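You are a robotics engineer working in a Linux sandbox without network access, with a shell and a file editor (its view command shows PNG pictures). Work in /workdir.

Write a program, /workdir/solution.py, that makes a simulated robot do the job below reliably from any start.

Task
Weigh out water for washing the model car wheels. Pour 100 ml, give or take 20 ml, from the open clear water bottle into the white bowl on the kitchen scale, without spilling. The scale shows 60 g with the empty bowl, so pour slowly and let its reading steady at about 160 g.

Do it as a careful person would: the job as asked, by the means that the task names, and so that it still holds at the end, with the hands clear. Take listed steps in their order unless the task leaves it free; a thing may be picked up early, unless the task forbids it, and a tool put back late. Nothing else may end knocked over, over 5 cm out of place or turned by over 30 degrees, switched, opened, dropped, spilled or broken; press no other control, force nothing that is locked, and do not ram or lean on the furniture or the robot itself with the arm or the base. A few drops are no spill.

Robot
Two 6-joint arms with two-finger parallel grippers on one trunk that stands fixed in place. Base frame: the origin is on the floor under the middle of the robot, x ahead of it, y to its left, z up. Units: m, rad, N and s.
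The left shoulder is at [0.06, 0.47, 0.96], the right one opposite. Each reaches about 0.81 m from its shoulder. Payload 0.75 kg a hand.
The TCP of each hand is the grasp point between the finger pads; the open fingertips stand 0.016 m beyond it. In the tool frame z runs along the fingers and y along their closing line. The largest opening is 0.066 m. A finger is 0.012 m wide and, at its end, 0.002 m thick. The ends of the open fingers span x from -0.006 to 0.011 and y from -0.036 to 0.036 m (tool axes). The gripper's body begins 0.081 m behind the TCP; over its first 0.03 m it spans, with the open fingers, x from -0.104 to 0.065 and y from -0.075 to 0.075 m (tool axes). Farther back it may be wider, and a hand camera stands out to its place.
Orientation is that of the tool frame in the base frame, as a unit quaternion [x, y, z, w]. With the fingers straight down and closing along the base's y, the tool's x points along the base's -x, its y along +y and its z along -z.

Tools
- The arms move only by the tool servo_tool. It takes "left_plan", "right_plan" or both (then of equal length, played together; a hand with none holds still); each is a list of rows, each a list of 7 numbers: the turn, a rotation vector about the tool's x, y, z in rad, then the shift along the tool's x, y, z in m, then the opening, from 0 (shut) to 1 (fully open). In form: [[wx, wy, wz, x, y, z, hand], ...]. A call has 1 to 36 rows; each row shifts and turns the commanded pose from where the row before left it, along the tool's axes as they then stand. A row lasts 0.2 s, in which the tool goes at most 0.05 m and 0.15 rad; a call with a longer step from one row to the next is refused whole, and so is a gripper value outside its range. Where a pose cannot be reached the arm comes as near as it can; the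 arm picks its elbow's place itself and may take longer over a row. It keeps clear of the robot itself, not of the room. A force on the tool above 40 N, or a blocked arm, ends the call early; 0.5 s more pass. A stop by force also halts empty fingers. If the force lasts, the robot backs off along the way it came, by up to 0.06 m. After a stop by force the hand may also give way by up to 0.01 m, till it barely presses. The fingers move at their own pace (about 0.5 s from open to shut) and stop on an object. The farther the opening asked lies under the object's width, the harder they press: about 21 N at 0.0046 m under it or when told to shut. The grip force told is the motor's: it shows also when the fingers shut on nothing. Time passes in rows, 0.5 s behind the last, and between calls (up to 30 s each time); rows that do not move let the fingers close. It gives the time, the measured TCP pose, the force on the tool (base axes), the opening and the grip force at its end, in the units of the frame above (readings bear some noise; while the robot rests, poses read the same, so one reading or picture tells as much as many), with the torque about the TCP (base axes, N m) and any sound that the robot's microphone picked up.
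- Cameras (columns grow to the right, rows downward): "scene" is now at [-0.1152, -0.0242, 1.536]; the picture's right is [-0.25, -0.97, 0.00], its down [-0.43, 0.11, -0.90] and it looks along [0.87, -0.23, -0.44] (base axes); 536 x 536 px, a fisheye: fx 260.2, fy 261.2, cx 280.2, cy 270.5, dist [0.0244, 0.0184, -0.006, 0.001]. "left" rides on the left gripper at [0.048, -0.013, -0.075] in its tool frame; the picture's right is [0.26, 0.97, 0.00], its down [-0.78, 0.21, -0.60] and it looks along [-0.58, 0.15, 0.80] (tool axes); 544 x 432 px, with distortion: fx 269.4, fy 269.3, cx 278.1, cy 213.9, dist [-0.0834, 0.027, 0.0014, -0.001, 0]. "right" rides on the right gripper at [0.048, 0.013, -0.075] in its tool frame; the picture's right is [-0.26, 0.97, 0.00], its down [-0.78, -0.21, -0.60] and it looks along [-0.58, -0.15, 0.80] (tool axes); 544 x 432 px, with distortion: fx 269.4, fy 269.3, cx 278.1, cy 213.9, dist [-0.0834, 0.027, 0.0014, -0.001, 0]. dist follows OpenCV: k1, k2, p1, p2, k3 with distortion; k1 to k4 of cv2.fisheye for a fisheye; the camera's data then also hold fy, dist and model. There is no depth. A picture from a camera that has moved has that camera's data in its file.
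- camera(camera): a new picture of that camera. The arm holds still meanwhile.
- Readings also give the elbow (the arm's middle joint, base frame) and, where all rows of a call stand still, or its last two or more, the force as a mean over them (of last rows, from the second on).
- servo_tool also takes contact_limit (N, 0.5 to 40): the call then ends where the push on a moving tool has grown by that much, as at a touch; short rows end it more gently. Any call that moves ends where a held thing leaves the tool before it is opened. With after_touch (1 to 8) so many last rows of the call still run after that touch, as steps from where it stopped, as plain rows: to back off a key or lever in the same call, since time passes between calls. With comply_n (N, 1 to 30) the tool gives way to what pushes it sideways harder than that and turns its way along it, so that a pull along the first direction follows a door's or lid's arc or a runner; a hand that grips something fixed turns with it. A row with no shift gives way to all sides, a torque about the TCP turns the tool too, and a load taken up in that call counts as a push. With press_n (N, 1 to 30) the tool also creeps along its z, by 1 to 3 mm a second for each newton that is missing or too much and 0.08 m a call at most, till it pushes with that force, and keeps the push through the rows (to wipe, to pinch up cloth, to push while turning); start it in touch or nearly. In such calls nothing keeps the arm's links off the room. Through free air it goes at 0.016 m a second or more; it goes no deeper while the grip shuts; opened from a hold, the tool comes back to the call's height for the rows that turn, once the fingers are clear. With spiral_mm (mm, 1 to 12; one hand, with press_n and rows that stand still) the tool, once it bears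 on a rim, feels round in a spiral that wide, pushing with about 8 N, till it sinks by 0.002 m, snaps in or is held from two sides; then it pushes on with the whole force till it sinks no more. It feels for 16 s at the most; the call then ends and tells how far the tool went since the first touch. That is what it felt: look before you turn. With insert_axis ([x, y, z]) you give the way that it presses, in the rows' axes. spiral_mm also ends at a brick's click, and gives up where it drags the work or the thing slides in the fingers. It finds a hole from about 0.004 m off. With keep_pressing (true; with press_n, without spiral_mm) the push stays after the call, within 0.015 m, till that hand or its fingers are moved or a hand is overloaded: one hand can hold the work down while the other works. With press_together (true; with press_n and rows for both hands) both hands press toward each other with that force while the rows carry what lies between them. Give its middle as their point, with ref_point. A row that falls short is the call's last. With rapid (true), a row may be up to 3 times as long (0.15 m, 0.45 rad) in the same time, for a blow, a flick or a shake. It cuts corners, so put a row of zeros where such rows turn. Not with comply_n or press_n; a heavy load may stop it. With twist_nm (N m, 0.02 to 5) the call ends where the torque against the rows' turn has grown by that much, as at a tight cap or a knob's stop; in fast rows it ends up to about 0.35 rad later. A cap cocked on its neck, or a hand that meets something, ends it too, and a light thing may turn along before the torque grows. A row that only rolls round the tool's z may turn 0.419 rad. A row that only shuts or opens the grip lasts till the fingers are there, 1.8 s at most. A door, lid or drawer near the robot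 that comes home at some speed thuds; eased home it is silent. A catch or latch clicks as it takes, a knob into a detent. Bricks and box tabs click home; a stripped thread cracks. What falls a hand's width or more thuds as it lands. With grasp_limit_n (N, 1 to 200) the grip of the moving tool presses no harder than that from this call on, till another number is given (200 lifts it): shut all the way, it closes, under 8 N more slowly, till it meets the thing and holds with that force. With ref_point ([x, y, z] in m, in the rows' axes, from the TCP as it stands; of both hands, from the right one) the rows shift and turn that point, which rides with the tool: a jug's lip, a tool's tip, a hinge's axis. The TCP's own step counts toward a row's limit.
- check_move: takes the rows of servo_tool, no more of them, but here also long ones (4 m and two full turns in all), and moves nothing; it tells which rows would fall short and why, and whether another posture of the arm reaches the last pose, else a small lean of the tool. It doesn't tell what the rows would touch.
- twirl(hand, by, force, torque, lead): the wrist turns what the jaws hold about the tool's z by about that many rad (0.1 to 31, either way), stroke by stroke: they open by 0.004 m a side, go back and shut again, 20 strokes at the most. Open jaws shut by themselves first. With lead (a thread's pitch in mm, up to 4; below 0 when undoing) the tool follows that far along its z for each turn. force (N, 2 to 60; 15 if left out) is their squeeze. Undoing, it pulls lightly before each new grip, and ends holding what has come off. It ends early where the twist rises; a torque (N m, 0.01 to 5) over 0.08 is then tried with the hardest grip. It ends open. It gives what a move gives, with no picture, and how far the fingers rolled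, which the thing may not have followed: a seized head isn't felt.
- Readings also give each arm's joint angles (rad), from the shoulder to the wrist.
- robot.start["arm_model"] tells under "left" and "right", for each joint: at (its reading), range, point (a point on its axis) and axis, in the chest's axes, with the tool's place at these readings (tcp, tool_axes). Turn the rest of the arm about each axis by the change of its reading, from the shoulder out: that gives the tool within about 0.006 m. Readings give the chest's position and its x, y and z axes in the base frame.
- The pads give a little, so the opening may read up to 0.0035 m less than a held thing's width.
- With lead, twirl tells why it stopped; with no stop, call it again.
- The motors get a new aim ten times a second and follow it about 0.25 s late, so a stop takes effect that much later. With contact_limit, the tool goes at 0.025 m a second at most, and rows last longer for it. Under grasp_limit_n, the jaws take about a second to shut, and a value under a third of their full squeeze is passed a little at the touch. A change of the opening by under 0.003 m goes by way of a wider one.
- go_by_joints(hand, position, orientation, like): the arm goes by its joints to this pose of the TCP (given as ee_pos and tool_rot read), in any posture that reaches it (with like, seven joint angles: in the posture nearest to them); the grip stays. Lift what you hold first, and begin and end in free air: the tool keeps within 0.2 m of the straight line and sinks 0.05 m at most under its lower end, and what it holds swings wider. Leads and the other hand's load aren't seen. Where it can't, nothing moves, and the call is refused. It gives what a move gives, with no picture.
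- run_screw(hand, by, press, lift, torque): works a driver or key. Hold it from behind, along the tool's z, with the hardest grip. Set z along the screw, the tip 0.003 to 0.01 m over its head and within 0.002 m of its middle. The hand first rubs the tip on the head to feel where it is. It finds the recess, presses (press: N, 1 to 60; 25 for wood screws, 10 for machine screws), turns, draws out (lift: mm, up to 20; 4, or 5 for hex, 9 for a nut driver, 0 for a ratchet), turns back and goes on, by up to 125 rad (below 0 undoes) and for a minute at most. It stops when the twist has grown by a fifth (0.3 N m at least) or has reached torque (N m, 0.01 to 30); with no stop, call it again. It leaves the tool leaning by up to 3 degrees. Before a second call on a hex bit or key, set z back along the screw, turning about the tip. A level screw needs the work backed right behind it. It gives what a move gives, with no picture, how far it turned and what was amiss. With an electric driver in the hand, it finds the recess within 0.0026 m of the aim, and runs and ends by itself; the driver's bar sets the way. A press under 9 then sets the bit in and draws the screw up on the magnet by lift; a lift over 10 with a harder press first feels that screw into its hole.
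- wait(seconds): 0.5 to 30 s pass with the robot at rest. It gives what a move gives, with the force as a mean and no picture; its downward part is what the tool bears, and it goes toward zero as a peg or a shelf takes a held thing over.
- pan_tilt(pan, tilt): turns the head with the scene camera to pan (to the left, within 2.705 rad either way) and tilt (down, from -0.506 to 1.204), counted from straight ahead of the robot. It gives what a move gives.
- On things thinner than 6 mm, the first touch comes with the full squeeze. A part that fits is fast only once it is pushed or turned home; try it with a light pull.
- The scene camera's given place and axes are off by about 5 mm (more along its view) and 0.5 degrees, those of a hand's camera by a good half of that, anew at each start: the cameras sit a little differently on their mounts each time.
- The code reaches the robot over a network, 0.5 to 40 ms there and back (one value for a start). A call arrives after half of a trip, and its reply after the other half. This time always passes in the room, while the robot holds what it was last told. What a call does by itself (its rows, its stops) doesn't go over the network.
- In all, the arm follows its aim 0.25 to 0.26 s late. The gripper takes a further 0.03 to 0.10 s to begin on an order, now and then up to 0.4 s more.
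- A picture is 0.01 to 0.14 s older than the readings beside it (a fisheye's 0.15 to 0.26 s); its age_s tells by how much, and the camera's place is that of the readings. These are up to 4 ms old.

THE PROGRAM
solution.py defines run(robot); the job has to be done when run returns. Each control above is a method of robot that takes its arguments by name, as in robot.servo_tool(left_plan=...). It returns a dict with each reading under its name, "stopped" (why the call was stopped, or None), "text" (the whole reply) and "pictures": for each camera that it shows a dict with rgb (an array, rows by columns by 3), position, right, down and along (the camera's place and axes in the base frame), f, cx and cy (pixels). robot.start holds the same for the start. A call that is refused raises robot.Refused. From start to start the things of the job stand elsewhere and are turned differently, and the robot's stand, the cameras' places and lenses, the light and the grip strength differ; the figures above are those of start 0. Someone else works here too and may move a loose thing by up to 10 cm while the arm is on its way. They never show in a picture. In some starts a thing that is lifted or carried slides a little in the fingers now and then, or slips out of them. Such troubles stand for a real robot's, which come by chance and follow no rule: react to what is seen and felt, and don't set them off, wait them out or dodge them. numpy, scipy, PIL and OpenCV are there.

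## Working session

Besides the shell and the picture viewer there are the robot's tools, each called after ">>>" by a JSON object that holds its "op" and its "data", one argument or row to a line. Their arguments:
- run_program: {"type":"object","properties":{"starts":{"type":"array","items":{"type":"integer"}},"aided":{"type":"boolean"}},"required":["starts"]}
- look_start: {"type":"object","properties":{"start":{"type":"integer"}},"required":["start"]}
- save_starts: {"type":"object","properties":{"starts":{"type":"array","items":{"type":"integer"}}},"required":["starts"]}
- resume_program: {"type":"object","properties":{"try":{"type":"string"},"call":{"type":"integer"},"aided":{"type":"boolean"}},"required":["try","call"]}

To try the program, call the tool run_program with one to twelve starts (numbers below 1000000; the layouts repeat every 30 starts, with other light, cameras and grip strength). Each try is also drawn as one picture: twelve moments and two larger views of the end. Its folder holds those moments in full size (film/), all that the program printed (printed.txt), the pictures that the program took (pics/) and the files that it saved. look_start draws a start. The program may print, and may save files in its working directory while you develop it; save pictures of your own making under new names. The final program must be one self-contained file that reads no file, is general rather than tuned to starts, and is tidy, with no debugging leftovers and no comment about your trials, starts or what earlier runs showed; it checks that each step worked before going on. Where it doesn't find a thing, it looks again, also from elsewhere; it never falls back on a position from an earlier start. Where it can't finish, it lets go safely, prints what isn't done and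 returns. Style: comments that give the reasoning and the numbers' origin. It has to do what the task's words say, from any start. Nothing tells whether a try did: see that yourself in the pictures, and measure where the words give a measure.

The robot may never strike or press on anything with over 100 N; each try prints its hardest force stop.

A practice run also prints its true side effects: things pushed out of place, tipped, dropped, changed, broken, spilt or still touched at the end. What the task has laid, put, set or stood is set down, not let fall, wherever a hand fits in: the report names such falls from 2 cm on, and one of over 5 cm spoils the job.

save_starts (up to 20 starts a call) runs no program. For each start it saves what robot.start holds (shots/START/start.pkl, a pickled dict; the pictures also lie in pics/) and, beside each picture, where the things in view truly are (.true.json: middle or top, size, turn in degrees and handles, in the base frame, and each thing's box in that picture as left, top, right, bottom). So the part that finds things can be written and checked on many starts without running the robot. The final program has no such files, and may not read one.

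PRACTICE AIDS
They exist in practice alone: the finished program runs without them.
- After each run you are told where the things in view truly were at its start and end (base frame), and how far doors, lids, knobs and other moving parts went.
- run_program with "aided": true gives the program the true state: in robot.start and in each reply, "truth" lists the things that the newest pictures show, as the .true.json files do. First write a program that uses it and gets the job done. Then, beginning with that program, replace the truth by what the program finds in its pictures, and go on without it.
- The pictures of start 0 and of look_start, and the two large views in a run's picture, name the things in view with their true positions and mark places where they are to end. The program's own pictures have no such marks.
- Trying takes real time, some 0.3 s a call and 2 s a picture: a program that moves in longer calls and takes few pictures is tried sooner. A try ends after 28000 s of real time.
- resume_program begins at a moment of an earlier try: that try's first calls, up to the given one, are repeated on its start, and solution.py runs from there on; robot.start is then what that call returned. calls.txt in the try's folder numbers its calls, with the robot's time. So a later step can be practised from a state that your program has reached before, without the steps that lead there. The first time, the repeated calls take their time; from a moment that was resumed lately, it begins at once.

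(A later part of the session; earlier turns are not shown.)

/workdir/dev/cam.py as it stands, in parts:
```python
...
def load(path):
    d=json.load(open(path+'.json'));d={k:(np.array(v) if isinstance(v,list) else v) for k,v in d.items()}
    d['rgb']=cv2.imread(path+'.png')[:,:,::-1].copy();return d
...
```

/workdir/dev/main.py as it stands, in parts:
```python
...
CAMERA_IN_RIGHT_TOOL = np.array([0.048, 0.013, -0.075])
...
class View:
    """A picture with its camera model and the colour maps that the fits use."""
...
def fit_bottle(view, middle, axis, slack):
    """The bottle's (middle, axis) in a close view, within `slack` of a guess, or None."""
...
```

>>> {"op": "run_program", "data": {
  "starts": [1000,1001,1002,1003,1004,1005,1006,1007,1008,1009]
}}

```text
start 1000: the program ran to its end; ended at 183 s after 211 calls; force stops 0; side effects: none; picture: runs/022_start1000/film.png
truly, at the start (base frame, m): water bottle middle [0.617, -0.192, 0.906], turned -45.0 degrees; wash bowl middle [0.549, 0.011, 0.849], turned -135.0 degrees; kitchen scale middle [0.536, -0.001, 0.809], turned -45.0 degrees; soldering iron cord middle [0.699, -0.246, 0.808]
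truly, at the end (base frame, m): water bottle middle [0.616, -0.193, 0.906], turned -48.0 degrees; wash bowl middle [0.549, 0.011, 0.849], turned -135.0 degrees; kitchen scale tare button middle [0.514, -0.101, 0.819], slid to -0.0 (shut 0.0, open 0.002); soldering station heat dial middle [0.755, -0.15, 0.887], turned to 0.0 degrees (shut 0.0, open 270.0); kitchen scale middle [0.536, -0.001, 0.809], turned -45.0 degrees; soldering station middle [0.791, -0.157, 0.84], turned -45.0 degrees
truly, parts that move: soldering station heat dial turns from 0 (shut) to 270 (open) degrees: 0 at the start, 0 to 0 on the way, 0 at the end; top sideboard drawer slides from 0 (shut) to 308 (open) mm: 0 at the start, 0 to 0 on the way, 0 at the end; kitchen scale tare button slides from 0 (shut) to 2 (open) mm: -0 at the start, -0 to -0 on the way, -0 at the end
The scale has steadied at 159 g: 99 ml are in the bowl.

start 1001: the program ran to its end; ended at 127 s after 160 calls; force stops 0; side effects: none; picture: runs/022_start1001/film.png
truly, at the start (base frame, m): water bottle middle [0.666, -0.069, 0.906], turned 113.0 degrees; wash bowl middle [0.584, 0.047, 0.849], turned -135.0 degrees; kitchen scale middle [0.571, 0.034, 0.809], turned -45.0 degrees
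truly, at the end (base frame, m): water bottle middle [0.666, -0.069, 0.906], turned 114.0 degrees; wash bowl middle [0.584, 0.047, 0.849], turned -135.0 degrees; kitchen scale tare button middle [0.549, -0.066, 0.819], slid to -0.0 (shut 0.0, open 0.002); soldering iron cord middle [0.735, -0.21, 0.808]; kitchen scale middle [0.571, 0.034, 0.809], turned -45.0 degrees
truly, parts that move: soldering station heat dial turns from 0 (shut) to 270 (open) degrees: 0 at the start, 0 to 0 on the way, 0 at the end; kitchen scale tare button slides from 0 (shut) to 2 (open) mm: -0 at the start, -0 to -0 on the way, -0 at the end
The scale has steadied at 154 g: 94 ml are in the bowl.

start 1002: the program ran to its end; ended at 128 s after 160 calls; force stops 0; side effects: none; picture: runs/022_start1002/film.png
truly, at the start (base frame, m): water bottle middle [0.614, -0.13, 0.906], turned 118.0 degrees; wash bowl middle [0.549, 0.011, 0.849], turned -135.0 degrees; kitchen scale middle [0.536, -0.001, 0.809], turned -45.0 degrees; soldering iron cord middle [0.699, -0.246, 0.808]
truly, at the end (base frame, m): water bottle middle [0.617, -0.13, 0.906], turned 116.0 degrees; wash bowl middle [0.549, 0.011, 0.849], turned -135.0 degrees; kitchen scale tare button middle [0.514, -0.101, 0.819], slid to -0.0 (shut 0.0, open 0.002); soldering iron cord middle [0.699, -0.246, 0.808]; soldering station heat dial middle [0.755, -0.15, 0.887], turned to 0.0 degrees (shut 0.0, open 270.0); kitchen scale middle [0.536, -0.001, 0.809], turned -45.0 degrees; soldering station middle [0.791, -0.157, 0.84], turned -45.0 degrees
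truly, parts that move: soldering station heat dial turns from 0 (shut) to 270 (open) degrees: 0 at the start, 0 to 0 on the way, 0 at the end; kitchen scale tare button slides from 0 (shut) to 2 (open) mm: -0 at the start, -0 to -0 on the way, -0 at the end
The scale has steadied at 155 g: 95 ml are in the bowl.

start 1003: the program ran to its end; ended at 145 s after 181 calls; force stops 0; side effects: none; picture: runs/022_start1003/film.png
truly, at the start (base frame, m): water bottle middle [0.593, -0.146, 0.906], turned -125.0 degrees; wash bowl middle [0.584, 0.047, 0.849], turned -135.0 degrees; kitchen scale middle [0.571, 0.034, 0.809], turned -45.0 degrees; kitchen scale tare button middle [0.549, -0.066, 0.819], slid to -0.0 (shut 0.0, open 0.002)
truly, at the end (base frame, m): water bottle middle [0.594, -0.145, 0.906], turned -125.0 degrees; wash bowl middle [0.584, 0.047, 0.849], turned -135.0 degrees; kitchen scale tare button middle [0.549, -0.066, 0.819], slid to -0.0 (shut 0.0, open 0.002); kitchen scale middle [0.571, 0.034, 0.809], turned -45.0 degrees
truly, parts that move: kitchen scale tare button slides from 0 (shut) to 2 (open) mm: -0 at the start, -0 to -0 on the way, -0 at the end; soldering station heat dial turns from 0 (shut) to 270 (open) degrees: 0 at the start, 0 to 0 on the way, 0 at the end
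The scale has steadied at 157 g: 97 ml are in the bowl.

start 1004: the program ran to its end; ended at 133 s after 171 calls; force stops 0; side effects: none; picture: runs/022_start1004/film.png
truly, at the start (base frame, m): water bottle middle [0.602, -0.119, 0.906], turned -45.0 degrees; wash bowl middle [0.549, 0.011, 0.849], turned -135.0 degrees; kitchen scale middle [0.536, -0.001, 0.809], turned -45.0 degrees; kitchen scale tare button middle [0.514, -0.101, 0.819], slid to -0.0 (shut 0.0, open 0.002)
truly, at the end (base frame, m): water bottle middle [0.601, -0.117, 0.906], turned -43.0 degrees; wash bowl middle [0.549, 0.011, 0.849], turned -135.0 degrees; kitchen scale tare button middle [0.514, -0.101, 0.819], slid to -0.0 (shut 0.0, open 0.002); soldering iron cord middle [0.699, -0.246, 0.808]; soldering station heat dial middle [0.755, -0.15, 0.887], turned to 0.0 degrees (shut 0.0, open 270.0); kitchen scale middle [0.536, -0.001, 0.809], turned -45.0 degrees; lid middle [0.813, -0.389, 0.806], turned -135.0 degrees; soldering station middle [0.791, -0.157, 0.84], turned -45.0 degrees
truly, parts that move: kitchen scale tare button slides from 0 (shut) to 2 (open) mm: -0 at the start, -0 to -0 on the way, -0 at the end; soldering station heat dial turns from 0 (shut) to 270 (open) degrees: 0 at the start, 0 to 0 on the way, 0 at the end
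The scale has steadied at 159 g: 99 ml are in the bowl.

start 1005: the program ran to its end; ended at 141 s after 171 calls; force stops 0; side effects: none; picture: runs/022_start1005/film.png
truly, at the start (base frame, m): water bottle middle [0.612, -0.166, 0.906], turned 55.0 degrees; wash bowl middle [0.584, 0.047, 0.849], turned -135.0 degrees; kitchen scale middle [0.571, 0.034, 0.809], turned -45.0 degrees
truly, at the end (base frame, m): water bottle middle [0.612, -0.167, 0.906], turned 53.0 degrees; wash bowl middle [0.584, 0.047, 0.849], turned -135.0 degrees; kitchen scale tare button middle [0.549, -0.066, 0.819], slid to -0.0 (shut 0.0, open 0.002); kitchen scale middle [0.571, 0.034, 0.809], turned -45.0 degrees; soldering station heat dial middle [0.791, -0.115, 0.887], turned to 0.0 degrees (shut 0.0, open 270.0)
truly, parts that move: soldering station heat dial turns from 0 (shut) to 270 (open) degrees: 0 at the start, 0 to 0 on the way, 0 at the end; kitchen scale tare button slides from 0 (shut) to 2 (open) mm: -0 at the start, -0 to -0 on the way, -0 at the end
The scale has steadied at 155 g: 95 ml are in the bowl.

start 1006: the program ran to its end; ended at 146 s after 182 calls; force stops 0; side effects: none; picture: runs/022_start1006/film.png
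truly, at the start (base frame, m): water bottle middle [0.602, -0.144, 0.906], turned -81.0 degrees; wash bowl middle [0.584, 0.047, 0.849], turned -135.0 degrees; kitchen scale middle [0.571, 0.034, 0.809], turned -45.0 degrees
truly, at the end (base frame, m): water bottle middle [0.603, -0.142, 0.906], turned -86.0 degrees; wash bowl middle [0.584, 0.047, 0.849], turned -135.0 degrees; kitchen scale tare button middle [0.549, -0.066, 0.819], slid to -0.0 (shut 0.0, open 0.002); soldering iron cord middle [0.735, -0.21, 0.808]; kitchen scale middle [0.571, 0.034, 0.809], turned -45.0 degrees
truly, parts that move: kitchen scale tare button slides from 0 (shut) to 2 (open) mm: -0 at the start, -0 to -0 on the way, -0 at the end; soldering station heat dial turns from 0 (shut) to 270 (open) degrees: 0 at the start, 0 to 0 on the way, 0 at the end
The scale has steadied at 160 g: 100 ml are in the bowl.

start 1007: the program ran to its end; ended at 132 s after 164 calls; force stops 0; side effects: none; picture: runs/022_start1007/film.png
truly, at the start (base frame, m): water bottle middle [0.633, -0.115, 0.906], turned -43.0 degrees; wash bowl middle [0.584, 0.047, 0.849], turned -135.0 degrees; kitchen scale middle [0.571, 0.034, 0.809], turned -45.0 degrees; kitchen scale tare button middle [0.549, -0.066, 0.819], slid to -0.0 (shut 0.0, open 0.002)
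truly, at the end (base frame, m): water bottle middle [0.633, -0.114, 0.906], turned -42.0 degrees; wash bowl middle [0.584, 0.047, 0.849], turned -135.0 degrees; kitchen scale tare button middle [0.549, -0.066, 0.819], slid to -0.0 (shut 0.0, open 0.002); soldering iron cord middle [0.735, -0.21, 0.808]; kitchen scale middle [0.571, 0.034, 0.809], turned -45.0 degrees; soldering station heat dial middle [0.791, -0.115, 0.887], turned to 0.0 degrees (shut 0.0, open 270.0)
truly, parts that move: kitchen scale tare button slides from 0 (shut) to 2 (open) mm: -0 at the start, -0 to -0 on the way, -0 at the end; soldering station heat dial turns from 0 (shut) to 270 (open) degrees: 0 at the start, 0 to 0 on the way, 0 at the end
The scale has steadied at 157 g: 97 ml are in the bowl.

start 1008: the program ran to its end; ended at 128 s after 157 calls; force stops 0; side effects: none; picture: runs/022_start1008/film.png
truly, at the start (base frame, m): water bottle middle [0.66, -0.085, 0.906], turned -113.0 degrees; wash bowl middle [0.619, 0.082, 0.849], turned -135.0 degrees; kitchen scale tare button middle [0.585, -0.03, 0.819], slid to -0.0 (shut 0.0, open 0.002); kitchen scale middle [0.607, 0.069, 0.809], turned -45.0 degrees
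truly, at the end (base frame, m): water bottle middle [0.661, -0.086, 0.906], turned -114.0 degrees; wash bowl middle [0.619, 0.082, 0.849], turned -135.0 degrees; kitchen scale tare button middle [0.585, -0.03, 0.819], slid to -0.0 (shut 0.0, open 0.002); kitchen scale middle [0.607, 0.069, 0.809], turned -45.0 degrees
truly, parts that move: kitchen scale tare button slides from 0 (shut) to 2 (open) mm: -0 at the start, -0 to -0 on the way, -0 at the end; soldering station heat dial turns from 0 (shut) to 270 (open) degrees: 0 at the start, 0 to 0 on the way, 0 at the end
The scale has steadied at 154 g: 94 ml are in the bowl.

start 1009: the program ran to its end; ended at 143 s after 179 calls; force stops 0; side effects: none; picture: runs/022_start1009/film.png
truly, at the start (base frame, m): water bottle middle [0.605, -0.134, 0.906], turned 65.0 degrees; wash bowl middle [0.584, 0.047, 0.849], turned -135.0 degrees; kitchen scale tare button middle [0.549, -0.066, 0.819], slid to -0.0 (shut 0.0, open 0.002); kitchen scale middle [0.571, 0.034, 0.809], turned -45.0 degrees
truly, at the end (base frame, m): water bottle middle [0.607, -0.133, 0.906], turned 66.0 degrees; wash bowl middle [0.584, 0.047, 0.849], turned -135.0 degrees; kitchen scale tare button middle [0.549, -0.066, 0.819], slid to -0.0 (shut 0.0, open 0.002); soldering iron cord middle [0.735, -0.21, 0.808]; kitchen scale middle [0.571, 0.034, 0.809], turned -45.0 degrees
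truly, parts that move: kitchen scale tare button slides from 0 (shut) to 2 (open) mm: -0 at the start, -0 to -0 on the way, -0 at the end; soldering station heat dial turns from 0 (shut) to 270 (open) degrees: 0 at the start, 0 to 0 on the way, 0 at the end
The scale has steadied at 156 g: 96 ml are in the bowl.
```

```bash
cd /workdir; md5sum solution.py runs/022_start1000/solution.py; ls runs/022_start1000; for d in runs/022_*; do echo $d $(ls $d/pics | grep -c png) $(ls $d/pics/*left.png | tail -1); done; cd dev; python3 - <<'E'
import glob,cv2,numpy as np
T=[]
for d in sorted(glob.glob('/workdir/runs/022_*')):
    f=sorted(glob.glob(d+'/pics/*_left.png'))[-1];im=cv2.imread(f)[40:400,120:480]
    cv2.putText(im,d[-4:]+' '+f[-12:-9],(4,18),0,0.6,(0,255,255),2);T.append(im)
cv2.imwrite('/workdir/pics/final_a.png',np.vstack([np.hstack(T[:5]),np.hstack(T[5:])]))
E
```

```text
073808303ea0c6c9fdbf251f8b9261bb  solution.py
073808303ea0c6c9fdbf251f8b9261bb  runs/022_start1000/solution.py
calls.txt
film
film.png
pics
printed.txt
solution.py
runs/022_start1000 106 runs/022_start1000/pics/204_left.png
runs/022_start1001 80 runs/022_start1001/pics/149_left.png
runs/022_start1002 81 runs/022_start1002/pics/152_left.png
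runs/022_start1003 91 runs/022_start1003/pics/161_left.png
runs/022_start1004 87 runs/022_start1004/pics/163_left.png
runs/022_start1005 87 runs/022_start1005/pics/157_left.png
runs/022_start1006 91 runs/022_start1006/pics/169_left.png
runs/022_start1007 84 runs/022_start1007/pics/151_left.png
runs/022_start1008 78 runs/022_start1008/pics/150_left.png
runs/022_start1009 90 runs/022_start1009/pics/161_left.png
```

View /workdir/pics/final_a.png

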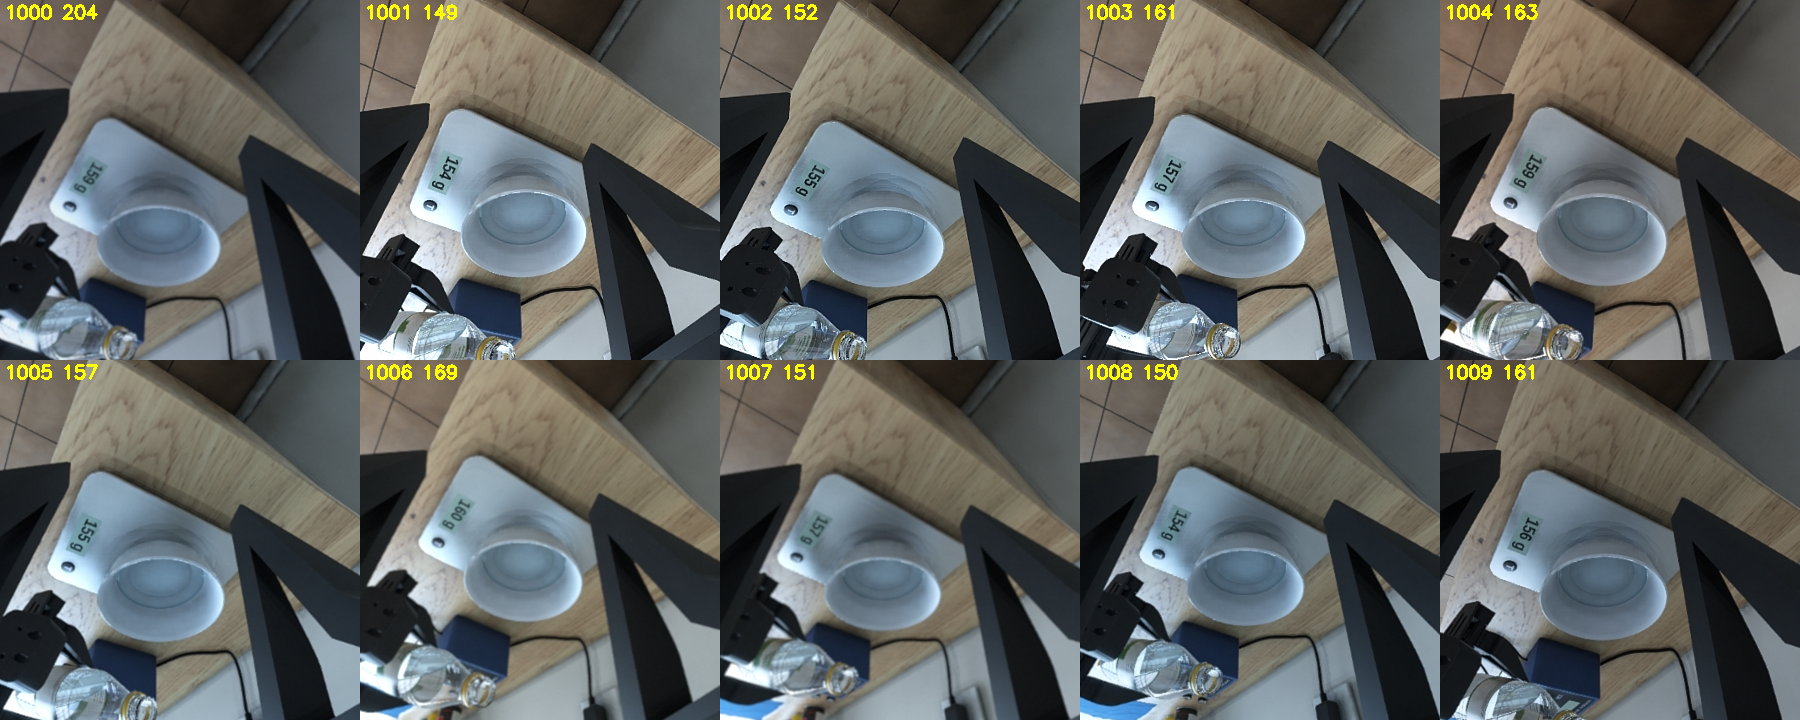

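```bash
cd /workdir/dev; cat > t38.py <<'E'
import sys,glob,json,cv2,numpy as np
from main import *
np.set_printoptions(precision=0,suppress=True,linewidth=220)
cam=np.array([[-0.26,0.97,0.0],[-0.78,-0.21,-0.60],[-0.58,-0.15,0.80]]).T
for d in sorted(sum([glob.glob('/workdir/runs/'+p) for p in sys.argv[1:]],[])):
    F=sorted(glob.glob(d+'/pics/*_right.png'));j0=json.load(open(F[0][:-3]+'json'));out=[]
    for f in F[1:]:
        j=dict(j0)
        try: j.update(json.load(open(f[:-3]+'json')))
        except Exception: pass
        j.setdefault('f',j.get('fx'));v=View(dict(j,rgb=np.ascontiguousarray(cv2.imread(f)[...,::-1])))
        v.axes=Rotation.from_matrix(cam).as_matrix();v.eye=CAMERA_IN_RIGHT_TOOL
        o=fit_bottle(v,np.zeros(3),np.array([-1.,0,0]),0.045)
        out.append(f[-13:-10]+':'+('-' if o is None else '%d/%d'%(round(o[0][0]*1000),round(o[0][2]*1000))))
    print(d[-4:],' '.join(out),flush=True)
E
cat ../runs/022_start1000/pics/000_right.json | head -c 600; echo; timeout 550 python3 t38.py '022_*'
python3 - <<'E'
import glob,cv2,numpy as np
T=[]
for d in sorted(glob.glob('/workdir/runs/022_*')):
    f=sorted(glob.glob(d+'/pics/*_scene.png'))[-1];im=cv2.resize(cv2.imread(f)[150:350,150:450],None,fx=1.3,fy=1.3,interpolation=cv2.INTER_CUBIC)
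    cv2.putText(im,d[-4:]+' '+f[-13:-10],(4,18),0,0.6,(0,255,255),2);T.append(im)
cv2.imwrite('/workdir/pics/final_b.png',np.vstack([np.hstack(T[:5]),np.hstack(T[5:])]))
E
```

```text
{"position": [0.3121, -0.2525, 1.1597], "right": [0.2531, 0.9675, -0.0081], "down": [0.7814, -0.1994, 0.5913], "along": [0.5704, -0.156, -0.8064], "f": 269.4, "cx": 278.1, "cy": 213.9, "fy": 269.3, "dist": [-0.0834, 0.027, 0.0014, -0.001, 0], "model": "radial", "age_s": 0.021}
1000 010:- 013:- 016:1/62 018:0/40 021:-1/27 023:-1/27 025:0/17 027:0/2 030:-1/3 042:-1/3 045:29/9 046:28/9 060:- 063:- 066:- 068:1/41 071:1/40 073:1/28 075:1/15 078:1/3 080:1/4 092:1/4 094:1/4 097:1/4 099:1/4 101:1/4 103:1/4 106:1/4 109:1/4 201:2/2 206:2/2 209:2/2 211:2/2 213:2/2 215:2/2 217:2/2 220:2/2 222:2/2 223:2/2
1001 010:- 013:- 016:-4/63 018:-5/61 021:-5/41 023:-6/29 025:-6/15 028:-5/3 030:-7/3 044:-7/3 047:-7/3 049:-7/3 051:-6/3 053:-6/3 056:-6/3 059:-7/3 145:-6/3 151:-6/3 153:-6/3 156:-6/3 158:-7/3 160:-6/3 162:-7/3 165:-7/3 166:-7/3
1002 010:- 013:- 016:-2/68 018:-2/63 021:-4/43 023:-4/30 025:-5/16 028:-5/3 030:-6/4 042:-6/4 044:-5/4 047:-5/4 049:-6/4 051:-5/4 054:-6/4 057:-6/4 059:-6/4 061:-6/4 063:-6/4 066:-5/4 148:-6/4 154:-5/4 157:-5/4 159:-5/4 161:-5/4 163:-5/4 166:-5/4 167:-5/4
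1003 010:- 013:- 016:0/62 018:-1/61 021:-1/42 023:-1/28 025:-2/15 028:-2/2 030:-3/2 043:-3/2 045:-3/2 048:-2/2 050:-1/-2 052:-1/-2 054:-1/-2 057:-1/-2 059:-1/-2 062:-1/-2 064:-1/-2 157:-1/-2 163:-1/-2 165:-1/-2 167:-1/-2 170:-1/-2 172:-1/-2 174:-1/-2 176:-1/-2 179:-1/-2 181:-1/-2 183:-1/-2 185:1/-6 188:0/-6 189:0/-6
1004 010:- 013:- 016:-3/68 018:-4/61 021:-5/44 023:-5/28 025:-6/17 028:-7/4 030:-8/5 043:-8/5 046:-4/4 048:-4/4 050:-4/4 052:-4/4 055:-4/4 057:-4/4 059:-4/4 062:2/4 064:2/4 159:2/4 165:2/4 167:2/4 170:2/4 172:2/4 174:2/4 176:2/4 179:2/4 180:2/4
1005 010:- 013:- 016:-3/64 018:-3/42 021:-4/28 023:-4/27 025:-5/16 028:-5/4 030:-6/5 043:-6/5 046:-6/4 048:-6/4 050:-6/4 053:-6/4 055:-6/4 057:-6/4 060:-6/4 062:-6/4 065:-6/4 067:-5/4 069:-6/4 154:-6/4 159:-6/4 162:-6/4 164:-6/4 166:-5/4 168:-5/4 171:-6/4 173:-5/4 175:-6/4 177:-6/4 180:-6/4 181:-6/4
1006 010:- 013:- 016:-5/67 018:-6/45 021:-6/45 023:-6/33 025:-6/20 028:-6/7 030:-8/7 047:-7/7 049:-7/7 051:-7/7 054:-7/7 056:-7/7 058:-7/7 060:-7/7 063:-7/7 066:-7/7 068:-7/7 070:-7/7 072:-7/7 075:-7/7 077:-7/7 166:-7/7 171:-7/7 174:-7/7 176:-7/7 179:-7/7 181:-7/7 183:-7/7 185:-7/7 188:-7/7 190:-7/5 192:-7/5 193:-7/5
1007 010:- 013:34/71 016:2/62 018:-1/59 021:1/39 023:0/26 025:0/25 027:1/25 030:0/12 032:0/0 034:-1/1 046:-1/1 048:-1/1 051:-1/1 053:-1/1 055:-1/1 058:-1/1 060:-1/1 063:-1/1 147:-1/1 153:-1/1 155:-1/1 157:-1/1 160:3/1 162:3/1 164:7/1 166:7/1 169:6/1 171:7/1 172:6/1
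1008 010:- 013:- 016:-2/65 018:-4/44 021:-4/43 023:-4/31 025:-5/17 028:-5/5 030:-6/6 045:-6/6 048:-6/5 050:-6/6 052:-6/5 055:-6/5 057:-6/5 059:-6/5 062:-6/5 064:-6/5 146:-6/5 153:-6/5 155:-6/5 157:-6/6 160:-6/5 162:-6/5 163:-6/5
1009 010:- 013:- 016:-1/61 018:-2/58 021:-2/40 023:-3/26 025:-4/25 028:-4/13 030:-4/1 032:-5/1 045:-5/1 048:-5/1 050:-5/1 052:-5/1 055:-5/1 057:-5/1 059:-5/1 062:-5/1 064:-5/1 066:-5/1 068:-5/1 071:-5/1 073:-5/1 157:-5/1 163:-5/1 165:-5/1 168:-5/1 170:-5/1 173:-3/-5 175:-3/-5 177:-3/-5 179:-3/-5 182:-3/-5 184:-3/-5 186:-3/-5 187:-3/-5
```

View /workdir/pics/final_b.png

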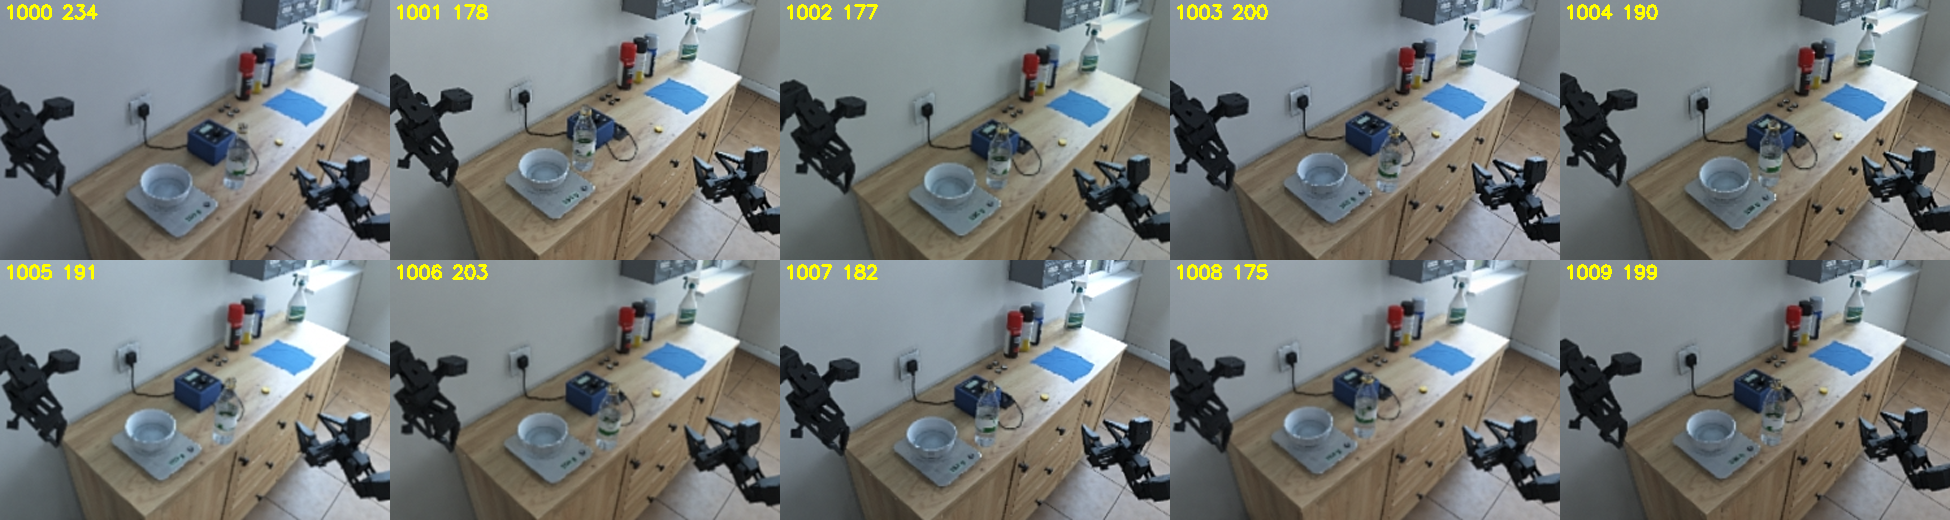

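>>> {"op": "run_program", "data": {
  "starts": [1010,1011,1012,1013,1014,1015,1016,1017,1018,1019]
}}

```text
start 1010: the program ran to its end; ended at 223 s after 267 calls; force stops 0; side effects: none; picture: runs/023_start1010/film.png
truly, at the start (base frame, m): water bottle middle [0.611, -0.136, 0.906], turned 82.0 degrees; wash bowl middle [0.549, 0.011, 0.849], turned -135.0 degrees; kitchen scale tare button middle [0.514, -0.101, 0.819], slid to -0.0 (shut 0.0, open 0.002); kitchen scale middle [0.536, -0.001, 0.809], turned -45.0 degrees
truly, at the end (base frame, m): water bottle middle [0.615, -0.133, 0.906], turned 93.0 degrees; wash bowl middle [0.549, 0.011, 0.849], turned -135.0 degrees; kitchen scale tare button middle [0.514, -0.101, 0.819], slid to -0.0 (shut 0.0, open 0.002); soldering iron cord middle [0.699, -0.246, 0.808]; soldering station heat dial middle [0.755, -0.15, 0.887], turned to 0.0 degrees (shut 0.0, open 270.0); kitchen scale middle [0.536, -0.001, 0.809], turned -45.0 degrees; soldering station middle [0.791, -0.157, 0.84], turned -45.0 degrees
truly, parts that move: kitchen scale tare button slides from 0 (shut) to 2 (open) mm: -0 at the start, -0 to -0 on the way, -0 at the end; soldering station heat dial turns from 0 (shut) to 270 (open) degrees: 0 at the start, 0 to 0 on the way, 0 at the end
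The scale has steadied at 167 g: 107 ml are in the bowl.

start 1011: the program ran to its end; ended at 144 s after 178 calls; force stops 0; side effects: none; picture: runs/023_start1011/film.png
truly, at the start (base frame, m): water bottle middle [0.666, -0.082, 0.906], turned -29.0 degrees; wash bowl middle [0.549, 0.011, 0.849], turned -135.0 degrees; kitchen scale tare button middle [0.514, -0.101, 0.819], slid to -0.0 (shut 0.0, open 0.002); kitchen scale middle [0.536, -0.001, 0.809], turned -45.0 degrees
truly, at the end (base frame, m): water bottle middle [0.666, -0.08, 0.906], turned -26.0 degrees; wash bowl middle [0.549, 0.011, 0.849], turned -135.0 degrees; kitchen scale tare button middle [0.514, -0.101, 0.819], slid to -0.0 (shut 0.0, open 0.002); soldering iron cord middle [0.699, -0.246, 0.808]; kitchen scale middle [0.536, -0.001, 0.809], turned -45.0 degrees; soldering station middle [0.791, -0.157, 0.84], turned -45.0 degrees
truly, parts that move: kitchen scale tare button slides from 0 (shut) to 2 (open) mm: -0 at the start, -0 to -0 on the way, -0 at the end; soldering station heat dial turns from 0 (shut) to 270 (open) degrees: 0 at the start, 0 to 0 on the way, 0 at the end
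The scale has steadied at 157 g: 97 ml are in the bowl.

start 1012: the program ran to its end; ended at 147 s after 185 calls; force stops 0; side effects: none; picture: runs/023_start1012/film.png
truly, at the start (base frame, m): water bottle middle [0.623, -0.169, 0.906], turned -78.0 degrees; wash bowl middle [0.584, 0.047, 0.849], turned -135.0 degrees; kitchen scale middle [0.571, 0.034, 0.809], turned -45.0 degrees; kitchen scale tare button middle [0.549, -0.066, 0.819], slid to -0.0 (shut 0.0, open 0.002)
truly, at the end (base frame, m): water bottle middle [0.624, -0.173, 0.906], turned -78.0 degrees; wash bowl middle [0.584, 0.047, 0.849], turned -135.0 degrees; kitchen scale tare button middle [0.549, -0.066, 0.819], slid to -0.0 (shut 0.0, open 0.002); kitchen scale middle [0.571, 0.034, 0.809], turned -45.0 degrees; soldering station heat dial middle [0.791, -0.115, 0.887], turned to 0.0 degrees (shut 0.0, open 270.0)
truly, parts that move: kitchen scale tare button slides from 0 (shut) to 2 (open) mm: -0 at the start, -0 to -0 on the way, -0 at the end; soldering station heat dial turns from 0 (shut) to 270 (open) degrees: 0 at the start, 0 to 0 on the way, 0 at the end; top sideboard drawer slides from 0 (shut) to 308 (open) mm: 0 at the start, 0 to 0 on the way, 0 at the end
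The scale has steadied at 160 g: 100 ml are in the bowl.

start 1013: the program ran to its end; ended at 142 s after 173 calls; force stops 0; side effects: none; picture: runs/023_start1013/film.png
truly, at the start (base frame, m): water bottle middle [0.644, -0.107, 0.906], turned 151.0 degrees; wash bowl middle [0.584, 0.047, 0.849], turned -135.0 degrees; kitchen scale tare button middle [0.549, -0.066, 0.819], slid to -0.0 (shut 0.0, open 0.002); kitchen scale middle [0.571, 0.034, 0.809], turned -45.0 degrees
truly, at the end (base frame, m): water bottle middle [0.645, -0.107, 0.906], turned 149.0 degrees; wash bowl middle [0.584, 0.047, 0.849], turned -135.0 degrees; kitchen scale tare button middle [0.549, -0.066, 0.819], slid to -0.0 (shut 0.0, open 0.002); soldering iron cord middle [0.735, -0.21, 0.808]; kitchen scale middle [0.571, 0.034, 0.809], turned -45.0 degrees
truly, parts that move: kitchen scale tare button slides from 0 (shut) to 2 (open) mm: -0 at the start, -0 to -0 on the way, -0 at the end; soldering station heat dial turns from 0 (shut) to 270 (open) degrees: 0 at the start, 0 to 0 on the way, 0 at the end
The scale has steadied at 156 g: 96 ml are in the bowl.

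start 1014: the program ran to its end; ended at 133 s after 162 calls; force stops 0; side effects: none; picture: runs/023_start1014/film.png
truly, at the start (base frame, m): water bottle middle [0.634, -0.157, 0.906], turned -84.0 degrees; wash bowl middle [0.584, 0.047, 0.849], turned -135.0 degrees; kitchen scale tare button middle [0.549, -0.066, 0.819], slid to -0.0 (shut 0.0, open 0.002); kitchen scale middle [0.571, 0.034, 0.809], turned -45.0 degrees
truly, at the end (base frame, m): water bottle middle [0.634, -0.158, 0.906], turned -84.0 degrees; wash bowl middle [0.584, 0.047, 0.849], turned -135.0 degrees; kitchen scale tare button middle [0.549, -0.066, 0.819], slid to -0.0 (shut 0.0, open 0.002); kitchen scale middle [0.571, 0.034, 0.809], turned -45.0 degrees; soldering station heat dial middle [0.791, -0.115, 0.887], turned to 0.0 degrees (shut 0.0, open 270.0)
truly, parts that move: kitchen scale tare button slides from 0 (shut) to 2 (open) mm: -0 at the start, -0 to -0 on the way, -0 at the end; soldering station heat dial turns from 0 (shut) to 270 (open) degrees: 0 at the start, 0 to 0 on the way, 0 at the end; top sideboard drawer slides from 0 (shut) to 308 (open) mm: 0 at the start, 0 to 0 on the way, 0 at the end
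The scale has steadied at 154 g: 94 ml are in the bowl.

start 1015: the program ran to its end; ended at 129 s after 160 calls; force stops 0; side effects: none; picture: runs/023_start1015/film.png
truly, at the start (base frame, m): water bottle middle [0.579, -0.163, 0.906], turned 30.0 degrees; wash bowl middle [0.549, 0.011, 0.849], turned -135.0 degrees; kitchen scale middle [0.536, -0.001, 0.809], turned -45.0 degrees
truly, at the end (base frame, m): water bottle middle [0.579, -0.163, 0.906], turned 30.0 degrees; wash bowl middle [0.549, 0.011, 0.849], turned -135.0 degrees; kitchen scale tare button middle [0.514, -0.101, 0.819], slid to -0.0 (shut 0.0, open 0.002); soldering station heat dial middle [0.755, -0.15, 0.887], turned to 0.0 degrees (shut 0.0, open 270.0); kitchen scale middle [0.536, -0.001, 0.809], turned -45.0 degrees; soldering station middle [0.791, -0.157, 0.84], turned -45.0 degrees; lid middle [0.813, -0.389, 0.806], turned -135.0 degrees
truly, parts that move: soldering station heat dial turns from 0 (shut) to 270 (open) degrees: 0 at the start, 0 to 0 on the way, 0 at the end; kitchen scale tare button slides from 0 (shut) to 2 (open) mm: -0 at the start, -0 to -0 on the way, -0 at the end
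The scale has steadied at 157 g: 97 ml are in the bowl.

start 1016: the program ran to its end; ended at 130 s after 158 calls; force stops 0; side effects: none; picture: runs/023_start1016/film.png
truly, at the start (base frame, m): water bottle middle [0.643, -0.091, 0.906], turned 136.0 degrees; wash bowl middle [0.619, 0.082, 0.849], turned -135.0 degrees; kitchen scale tare button middle [0.585, -0.03, 0.819], slid to -0.0 (shut 0.0, open 0.002); kitchen scale middle [0.607, 0.069, 0.809], turned -45.0 degrees
truly, at the end (base frame, m): water bottle middle [0.643, -0.09, 0.906], turned 139.0 degrees; wash bowl middle [0.619, 0.082, 0.849], turned -135.0 degrees; kitchen scale tare button middle [0.585, -0.03, 0.819], slid to -0.0 (shut 0.0, open 0.002); kitchen scale middle [0.607, 0.069, 0.809], turned -45.0 degrees
truly, parts that move: kitchen scale tare button slides from 0 (shut) to 2 (open) mm: -0 at the start, -0 to -0 on the way, -0 at the end; soldering station heat dial turns from 0 (shut) to 270 (open) degrees: 0 at the start, 0 to 0 on the way, 0 at the end
The scale has steadied at 157 g: 97 ml are in the bowl.

start 1017: the program ran to its end; ended at 136 s after 175 calls; force stops 0; side effects: none; picture: runs/023_start1017/film.png
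truly, at the start (base frame, m): water bottle middle [0.554, -0.188, 0.906], turned 112.0 degrees; wash bowl middle [0.549, 0.011, 0.849], turned -135.0 degrees; kitchen scale middle [0.536, -0.001, 0.809], turned -45.0 degrees; kitchen scale tare button middle [0.514, -0.101, 0.819], slid to -0.0 (shut 0.0, open 0.002)
truly, at the end (base frame, m): water bottle middle [0.554, -0.187, 0.906], turned 113.0 degrees; wash bowl middle [0.549, 0.011, 0.849], turned -135.0 degrees; kitchen scale tare button middle [0.514, -0.101, 0.819], slid to -0.0 (shut 0.0, open 0.002); soldering station heat dial middle [0.755, -0.15, 0.887], turned to 0.0 degrees (shut 0.0, open 270.0); kitchen scale middle [0.536, -0.001, 0.809], turned -45.0 degrees; soldering station middle [0.791, -0.157, 0.84], turned -45.0 degrees
truly, parts that move: kitchen scale tare button slides from 0 (shut) to 2 (open) mm: -0 at the start, -0 to -0 on the way, -0 at the end; soldering station heat dial turns from 0 (shut) to 270 (open) degrees: 0 at the start, 0 to 0 on the way, 0 at the end
The scale has steadied at 157 g: 97 ml are in the bowl.

start 1018: the program ran to its end; ended at 134 s after 168 calls; force stops 0; side effects: none; picture: runs/023_start1018/film.png
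truly, at the start (base frame, m): water bottle middle [0.602, -0.157, 0.906], turned 4.0 degrees; wash bowl middle [0.584, 0.047, 0.849], turned -135.0 degrees; kitchen scale tare button middle [0.549, -0.066, 0.819], slid to -0.0 (shut 0.0, open 0.002); kitchen scale middle [0.571, 0.034, 0.809], turned -45.0 degrees
truly, at the end (base frame, m): water bottle middle [0.603, -0.157, 0.906], turned 2.0 degrees; wash bowl middle [0.584, 0.047, 0.849], turned -135.0 degrees; kitchen scale tare button middle [0.549, -0.066, 0.819], slid to -0.0 (shut 0.0, open 0.002); kitchen scale middle [0.571, 0.034, 0.809], turned -45.0 degrees; soldering station heat dial middle [0.791, -0.115, 0.887], turned to 0.0 degrees (shut 0.0, open 270.0)
truly, parts that move: kitchen scale tare button slides from 0 (shut) to 2 (open) mm: -0 at the start, -0 to -0 on the way, -0 at the end; soldering station heat dial turns from 0 (shut) to 270 (open) degrees: 0 at the start, 0 to 0 on the way, 0 at the end
The scale has steadied at 166 g: 106 ml are in the bowl.

start 1019: the program ran to its end; ended at 194 s after 227 calls; force stops 0; side effects: none; picture: runs/023_start1019/film.png
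truly, at the start (base frame, m): water bottle middle [0.648, -0.101, 0.906], turned -19.0 degrees; wash bowl middle [0.584, 0.047, 0.849], turned -135.0 degrees; kitchen scale tare button middle [0.549, -0.066, 0.819], slid to -0.0 (shut 0.0, open 0.002); kitchen scale middle [0.571, 0.034, 0.809], turned -45.0 degrees
truly, at the end (base frame, m): water bottle middle [0.648, -0.099, 0.906], turned -16.0 degrees; wash bowl middle [0.584, 0.047, 0.849], turned -135.0 degrees; kitchen scale tare button middle [0.549, -0.066, 0.819], slid to -0.0 (shut 0.0, open 0.002); soldering iron cord middle [0.735, -0.21, 0.808]; kitchen scale middle [0.571, 0.034, 0.809], turned -45.0 degrees; soldering station heat dial middle [0.791, -0.115, 0.887], turned to 0.0 degrees (shut 0.0, open 270.0)
truly, parts that move: kitchen scale tare button slides from 0 (shut) to 2 (open) mm: -0 at the start, -0 to -0 on the way, -0 at the end; soldering station heat dial turns from 0 (shut) to 270 (open) degrees: 0 at the start, 0 to 0 on the way, 0 at the end
The scale has steadied at 160 g: 100 ml are in the bowl.
```

```bash
cd /workdir; md5sum solution.py; cd dev; cat > fin.py <<'E'
import glob,cv2,sys,numpy as np
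A=[];B=[]
for d in sorted(glob.glob('/workdir/runs/'+sys.argv[1])):
    f=sorted(glob.glob(d+'/pics/*_left.png'))[-1];im=cv2.imread(f)[100:400,120:480]
    cv2.putText(im,d[-4:]+' '+f[-12:-9],(4,18),0,0.6,(0,255,255),2);A.append(im)
    f=sorted(glob.glob(d+'/pics/*_scene.png'))[-1];im=cv2.resize(cv2.imread(f)[180:350,150:450],None,fx=1.2,fy=1.2,interpolation=cv2.INTER_CUBIC)
    cv2.putText(im,d[-4:]+' end',(4,18),0,0.6,(0,255,255),2);B.append(im)
cv2.imwrite(sys.argv[2],np.vstack([np.hstack(x) for x in (A[:5],B[:5],A[5:],B[5:])]))
E
python3 fin.py '023_*' /workdir/pics/final_c.png; timeout 560 python3 t38.py '023_*'
```

```text
073808303ea0c6c9fdbf251f8b9261bb  solution.py
1010 010:- 013:- 016:0/65 018:0/43 021:0/42 023:-1/31 025:-1/29 028:-1/29 030:-1/29 032:-1/29 035:-1/21 037:-1/10 039:-1/6 042:-2/6 054:-2/6 057:23/6 058:23/6 072:- 075:- 078:1/65 080:0/43 083:0/42 085:0/30 087:-1/18 090:-1/5 092:-2/5 104:-2/5 106:-2/5 109:-2/5 111:-2/5 113:-2/5 116:-2/5 201:-2/5 207:-2/5 209:-2/5 211:-2/5 264:-1/2 269:-1/1 271:-1/1 274:-1/1 276:-1/1 278:-1/1 280:-1/1 281:-1/1
1011 010:- 013:- 016:1/66 018:-1/60 021:-1/42 023:-2/28 025:-2/27 028:-2/27 030:-2/27 032:-2/18 035:-1/4 037:-2/4 050:-2/3 053:-2/3 055:-2/3 057:-2/3 059:-2/3 062:-2/3 064:-2/3 067:0/-1 069:0/-1 071:0/-1 162:0/-1 168:0/-1 170:0/-1 173:0/-2 175:0/-2 177:0/-2 179:0/-2 182:0/-2 184:0/-3 186:0/-3 187:0/-3
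1012 010:- 013:- 016:-2/63 018:-6/55 021:3/41 023:6/38 025:1/25 028:1/24 030:1/24 032:1/24 035:2/16 037:2/0 039:1/1 052:1/1 054:2/1 057:2/1 059:2/1 061:2/1 064:1/1 066:2/1 068:2/1 070:2/1 074:1/1 171:1/1 177:2/1 180:2/1 182:2/1 184:2/1 186:2/1 189:2/1 191:2/1 193:1/1 194:2/1
1013 010:29/84 013:- 016:-3/66 018:-3/43 021:-4/43 023:-4/31 025:-5/17 028:-5/4 030:-6/5 043:-6/5 046:-6/4 048:-6/4 050:-6/4 052:-6/4 055:-6/4 057:-6/4 059:-6/4 062:-6/4 064:-6/4 066:-6/4 068:-6/4 071:-6/4 073:-6/4 153:-6/4 159:-6/4 161:-6/4 163:-6/4 166:-6/4 168:-6/4 170:-6/4 172:-6/4 175:-6/4 177:-6/4 179:-6/4 181:-6/4 182:-6/4
1014 010:- 013:- 016:-1/62 018:-8/60 021:2/39 023:-2/26 025:-2/12 028:-3/1 030:-4/2 042:-4/2 044:-4/1 047:-4/1 049:-4/1 051:-4/1 054:-4/1 056:-4/1 058:-4/1 061:-4/1 064:-4/1 148:-4/1 154:-4/1 157:-4/1 159:-4/1 161:-4/1 163:-4/1 166:-4/1 168:-4/1 170:-4/1 171:-4/1
1015 010:- 013:- 016:-2/62 018:-3/60 021:-1/40 023:-1/27 025:-1/26 028:-2/14 030:-2/13 032:-2/3 035:-3/5 048:-3/4 051:-3/4 053:-3/4 055:-3/4 058:-3/4 060:-3/4 063:-3/4 147:-3/4 153:-3/4 156:-3/4 158:-3/4 160:-3/4 162:-3/4 165:-3/4 167:-3/4 168:-3/4
1016 010:- 013:- 016:0/62 018:1/38 021:0/25 023:0/12 025:-1/1 028:-2/2 040:-2/2 042:-2/2 045:-2/2 047:-2/2 049:-2/2 052:-2/2 055:-1/2 148:-2/2 154:-1/2 157:-2/2 159:-2/2 161:-2/2 163:-2/2 166:-1/2 167:-1/2
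1017 010:- 013:- 016:1/64 018:0/55 021:0/43 023:0/26 025:0/13 028:0/1 030:-1/2 042:-1/1 044:-1/1 047:-1/1 049:-1/2 051:-1/2 053:-1/1 056:-1/2 058:-1/2 061:-1/1 160:-1/1 167:-1/1 169:-1/1 171:-1/1 173:-1/1 176:-1/1 178:-1/1 180:-1/1 182:-1/1 183:-1/1
1018 010:- 013:28/82 016:1/66 018:0/41 021:0/29 023:-1/17 025:-1/3 028:-2/4 040:-1/4 043:-1/4 045:-1/4 047:-1/4 050:-1/4 052:-1/4 054:-1/4 057:-1/4 060:-1/4 155:-1/4 161:-1/4 164:-1/4 166:-1/4 168:-1/4 170:-1/4 173:-1/4 175:-1/4 177:-1/4 178:-1/4
1019 010:- 013:34/70 016:0/58 018:-6/54 021:-1/35 023:-2/23 025:-2/21 028:-2/21 030:-2/21 032:-2/11 035:-2/-3 037:-4/-3 053:-3/-3 055:- 056:17/0 071:- 074:30/75 077:-1/57 079:-5/55 082:-2/36 084:-3/22 086:-4/22 088:-4/22 091:-3/10 093:-3/-3 095:-4/-2 109:-4/-2 112:-4/-2 114:-4/-2 116:-4/-3 118:-4/-2 121:-4/-2 123:-4/-3 125:-4/-3 128:-4/-3 130:-4/-2 132:-4/-3 223:-4/-3 229:-4/-2 231:-4/-3 233:-4/-3 235:-4/-2 238:-4/-2 240:-4/-3 241:-4/-3
```

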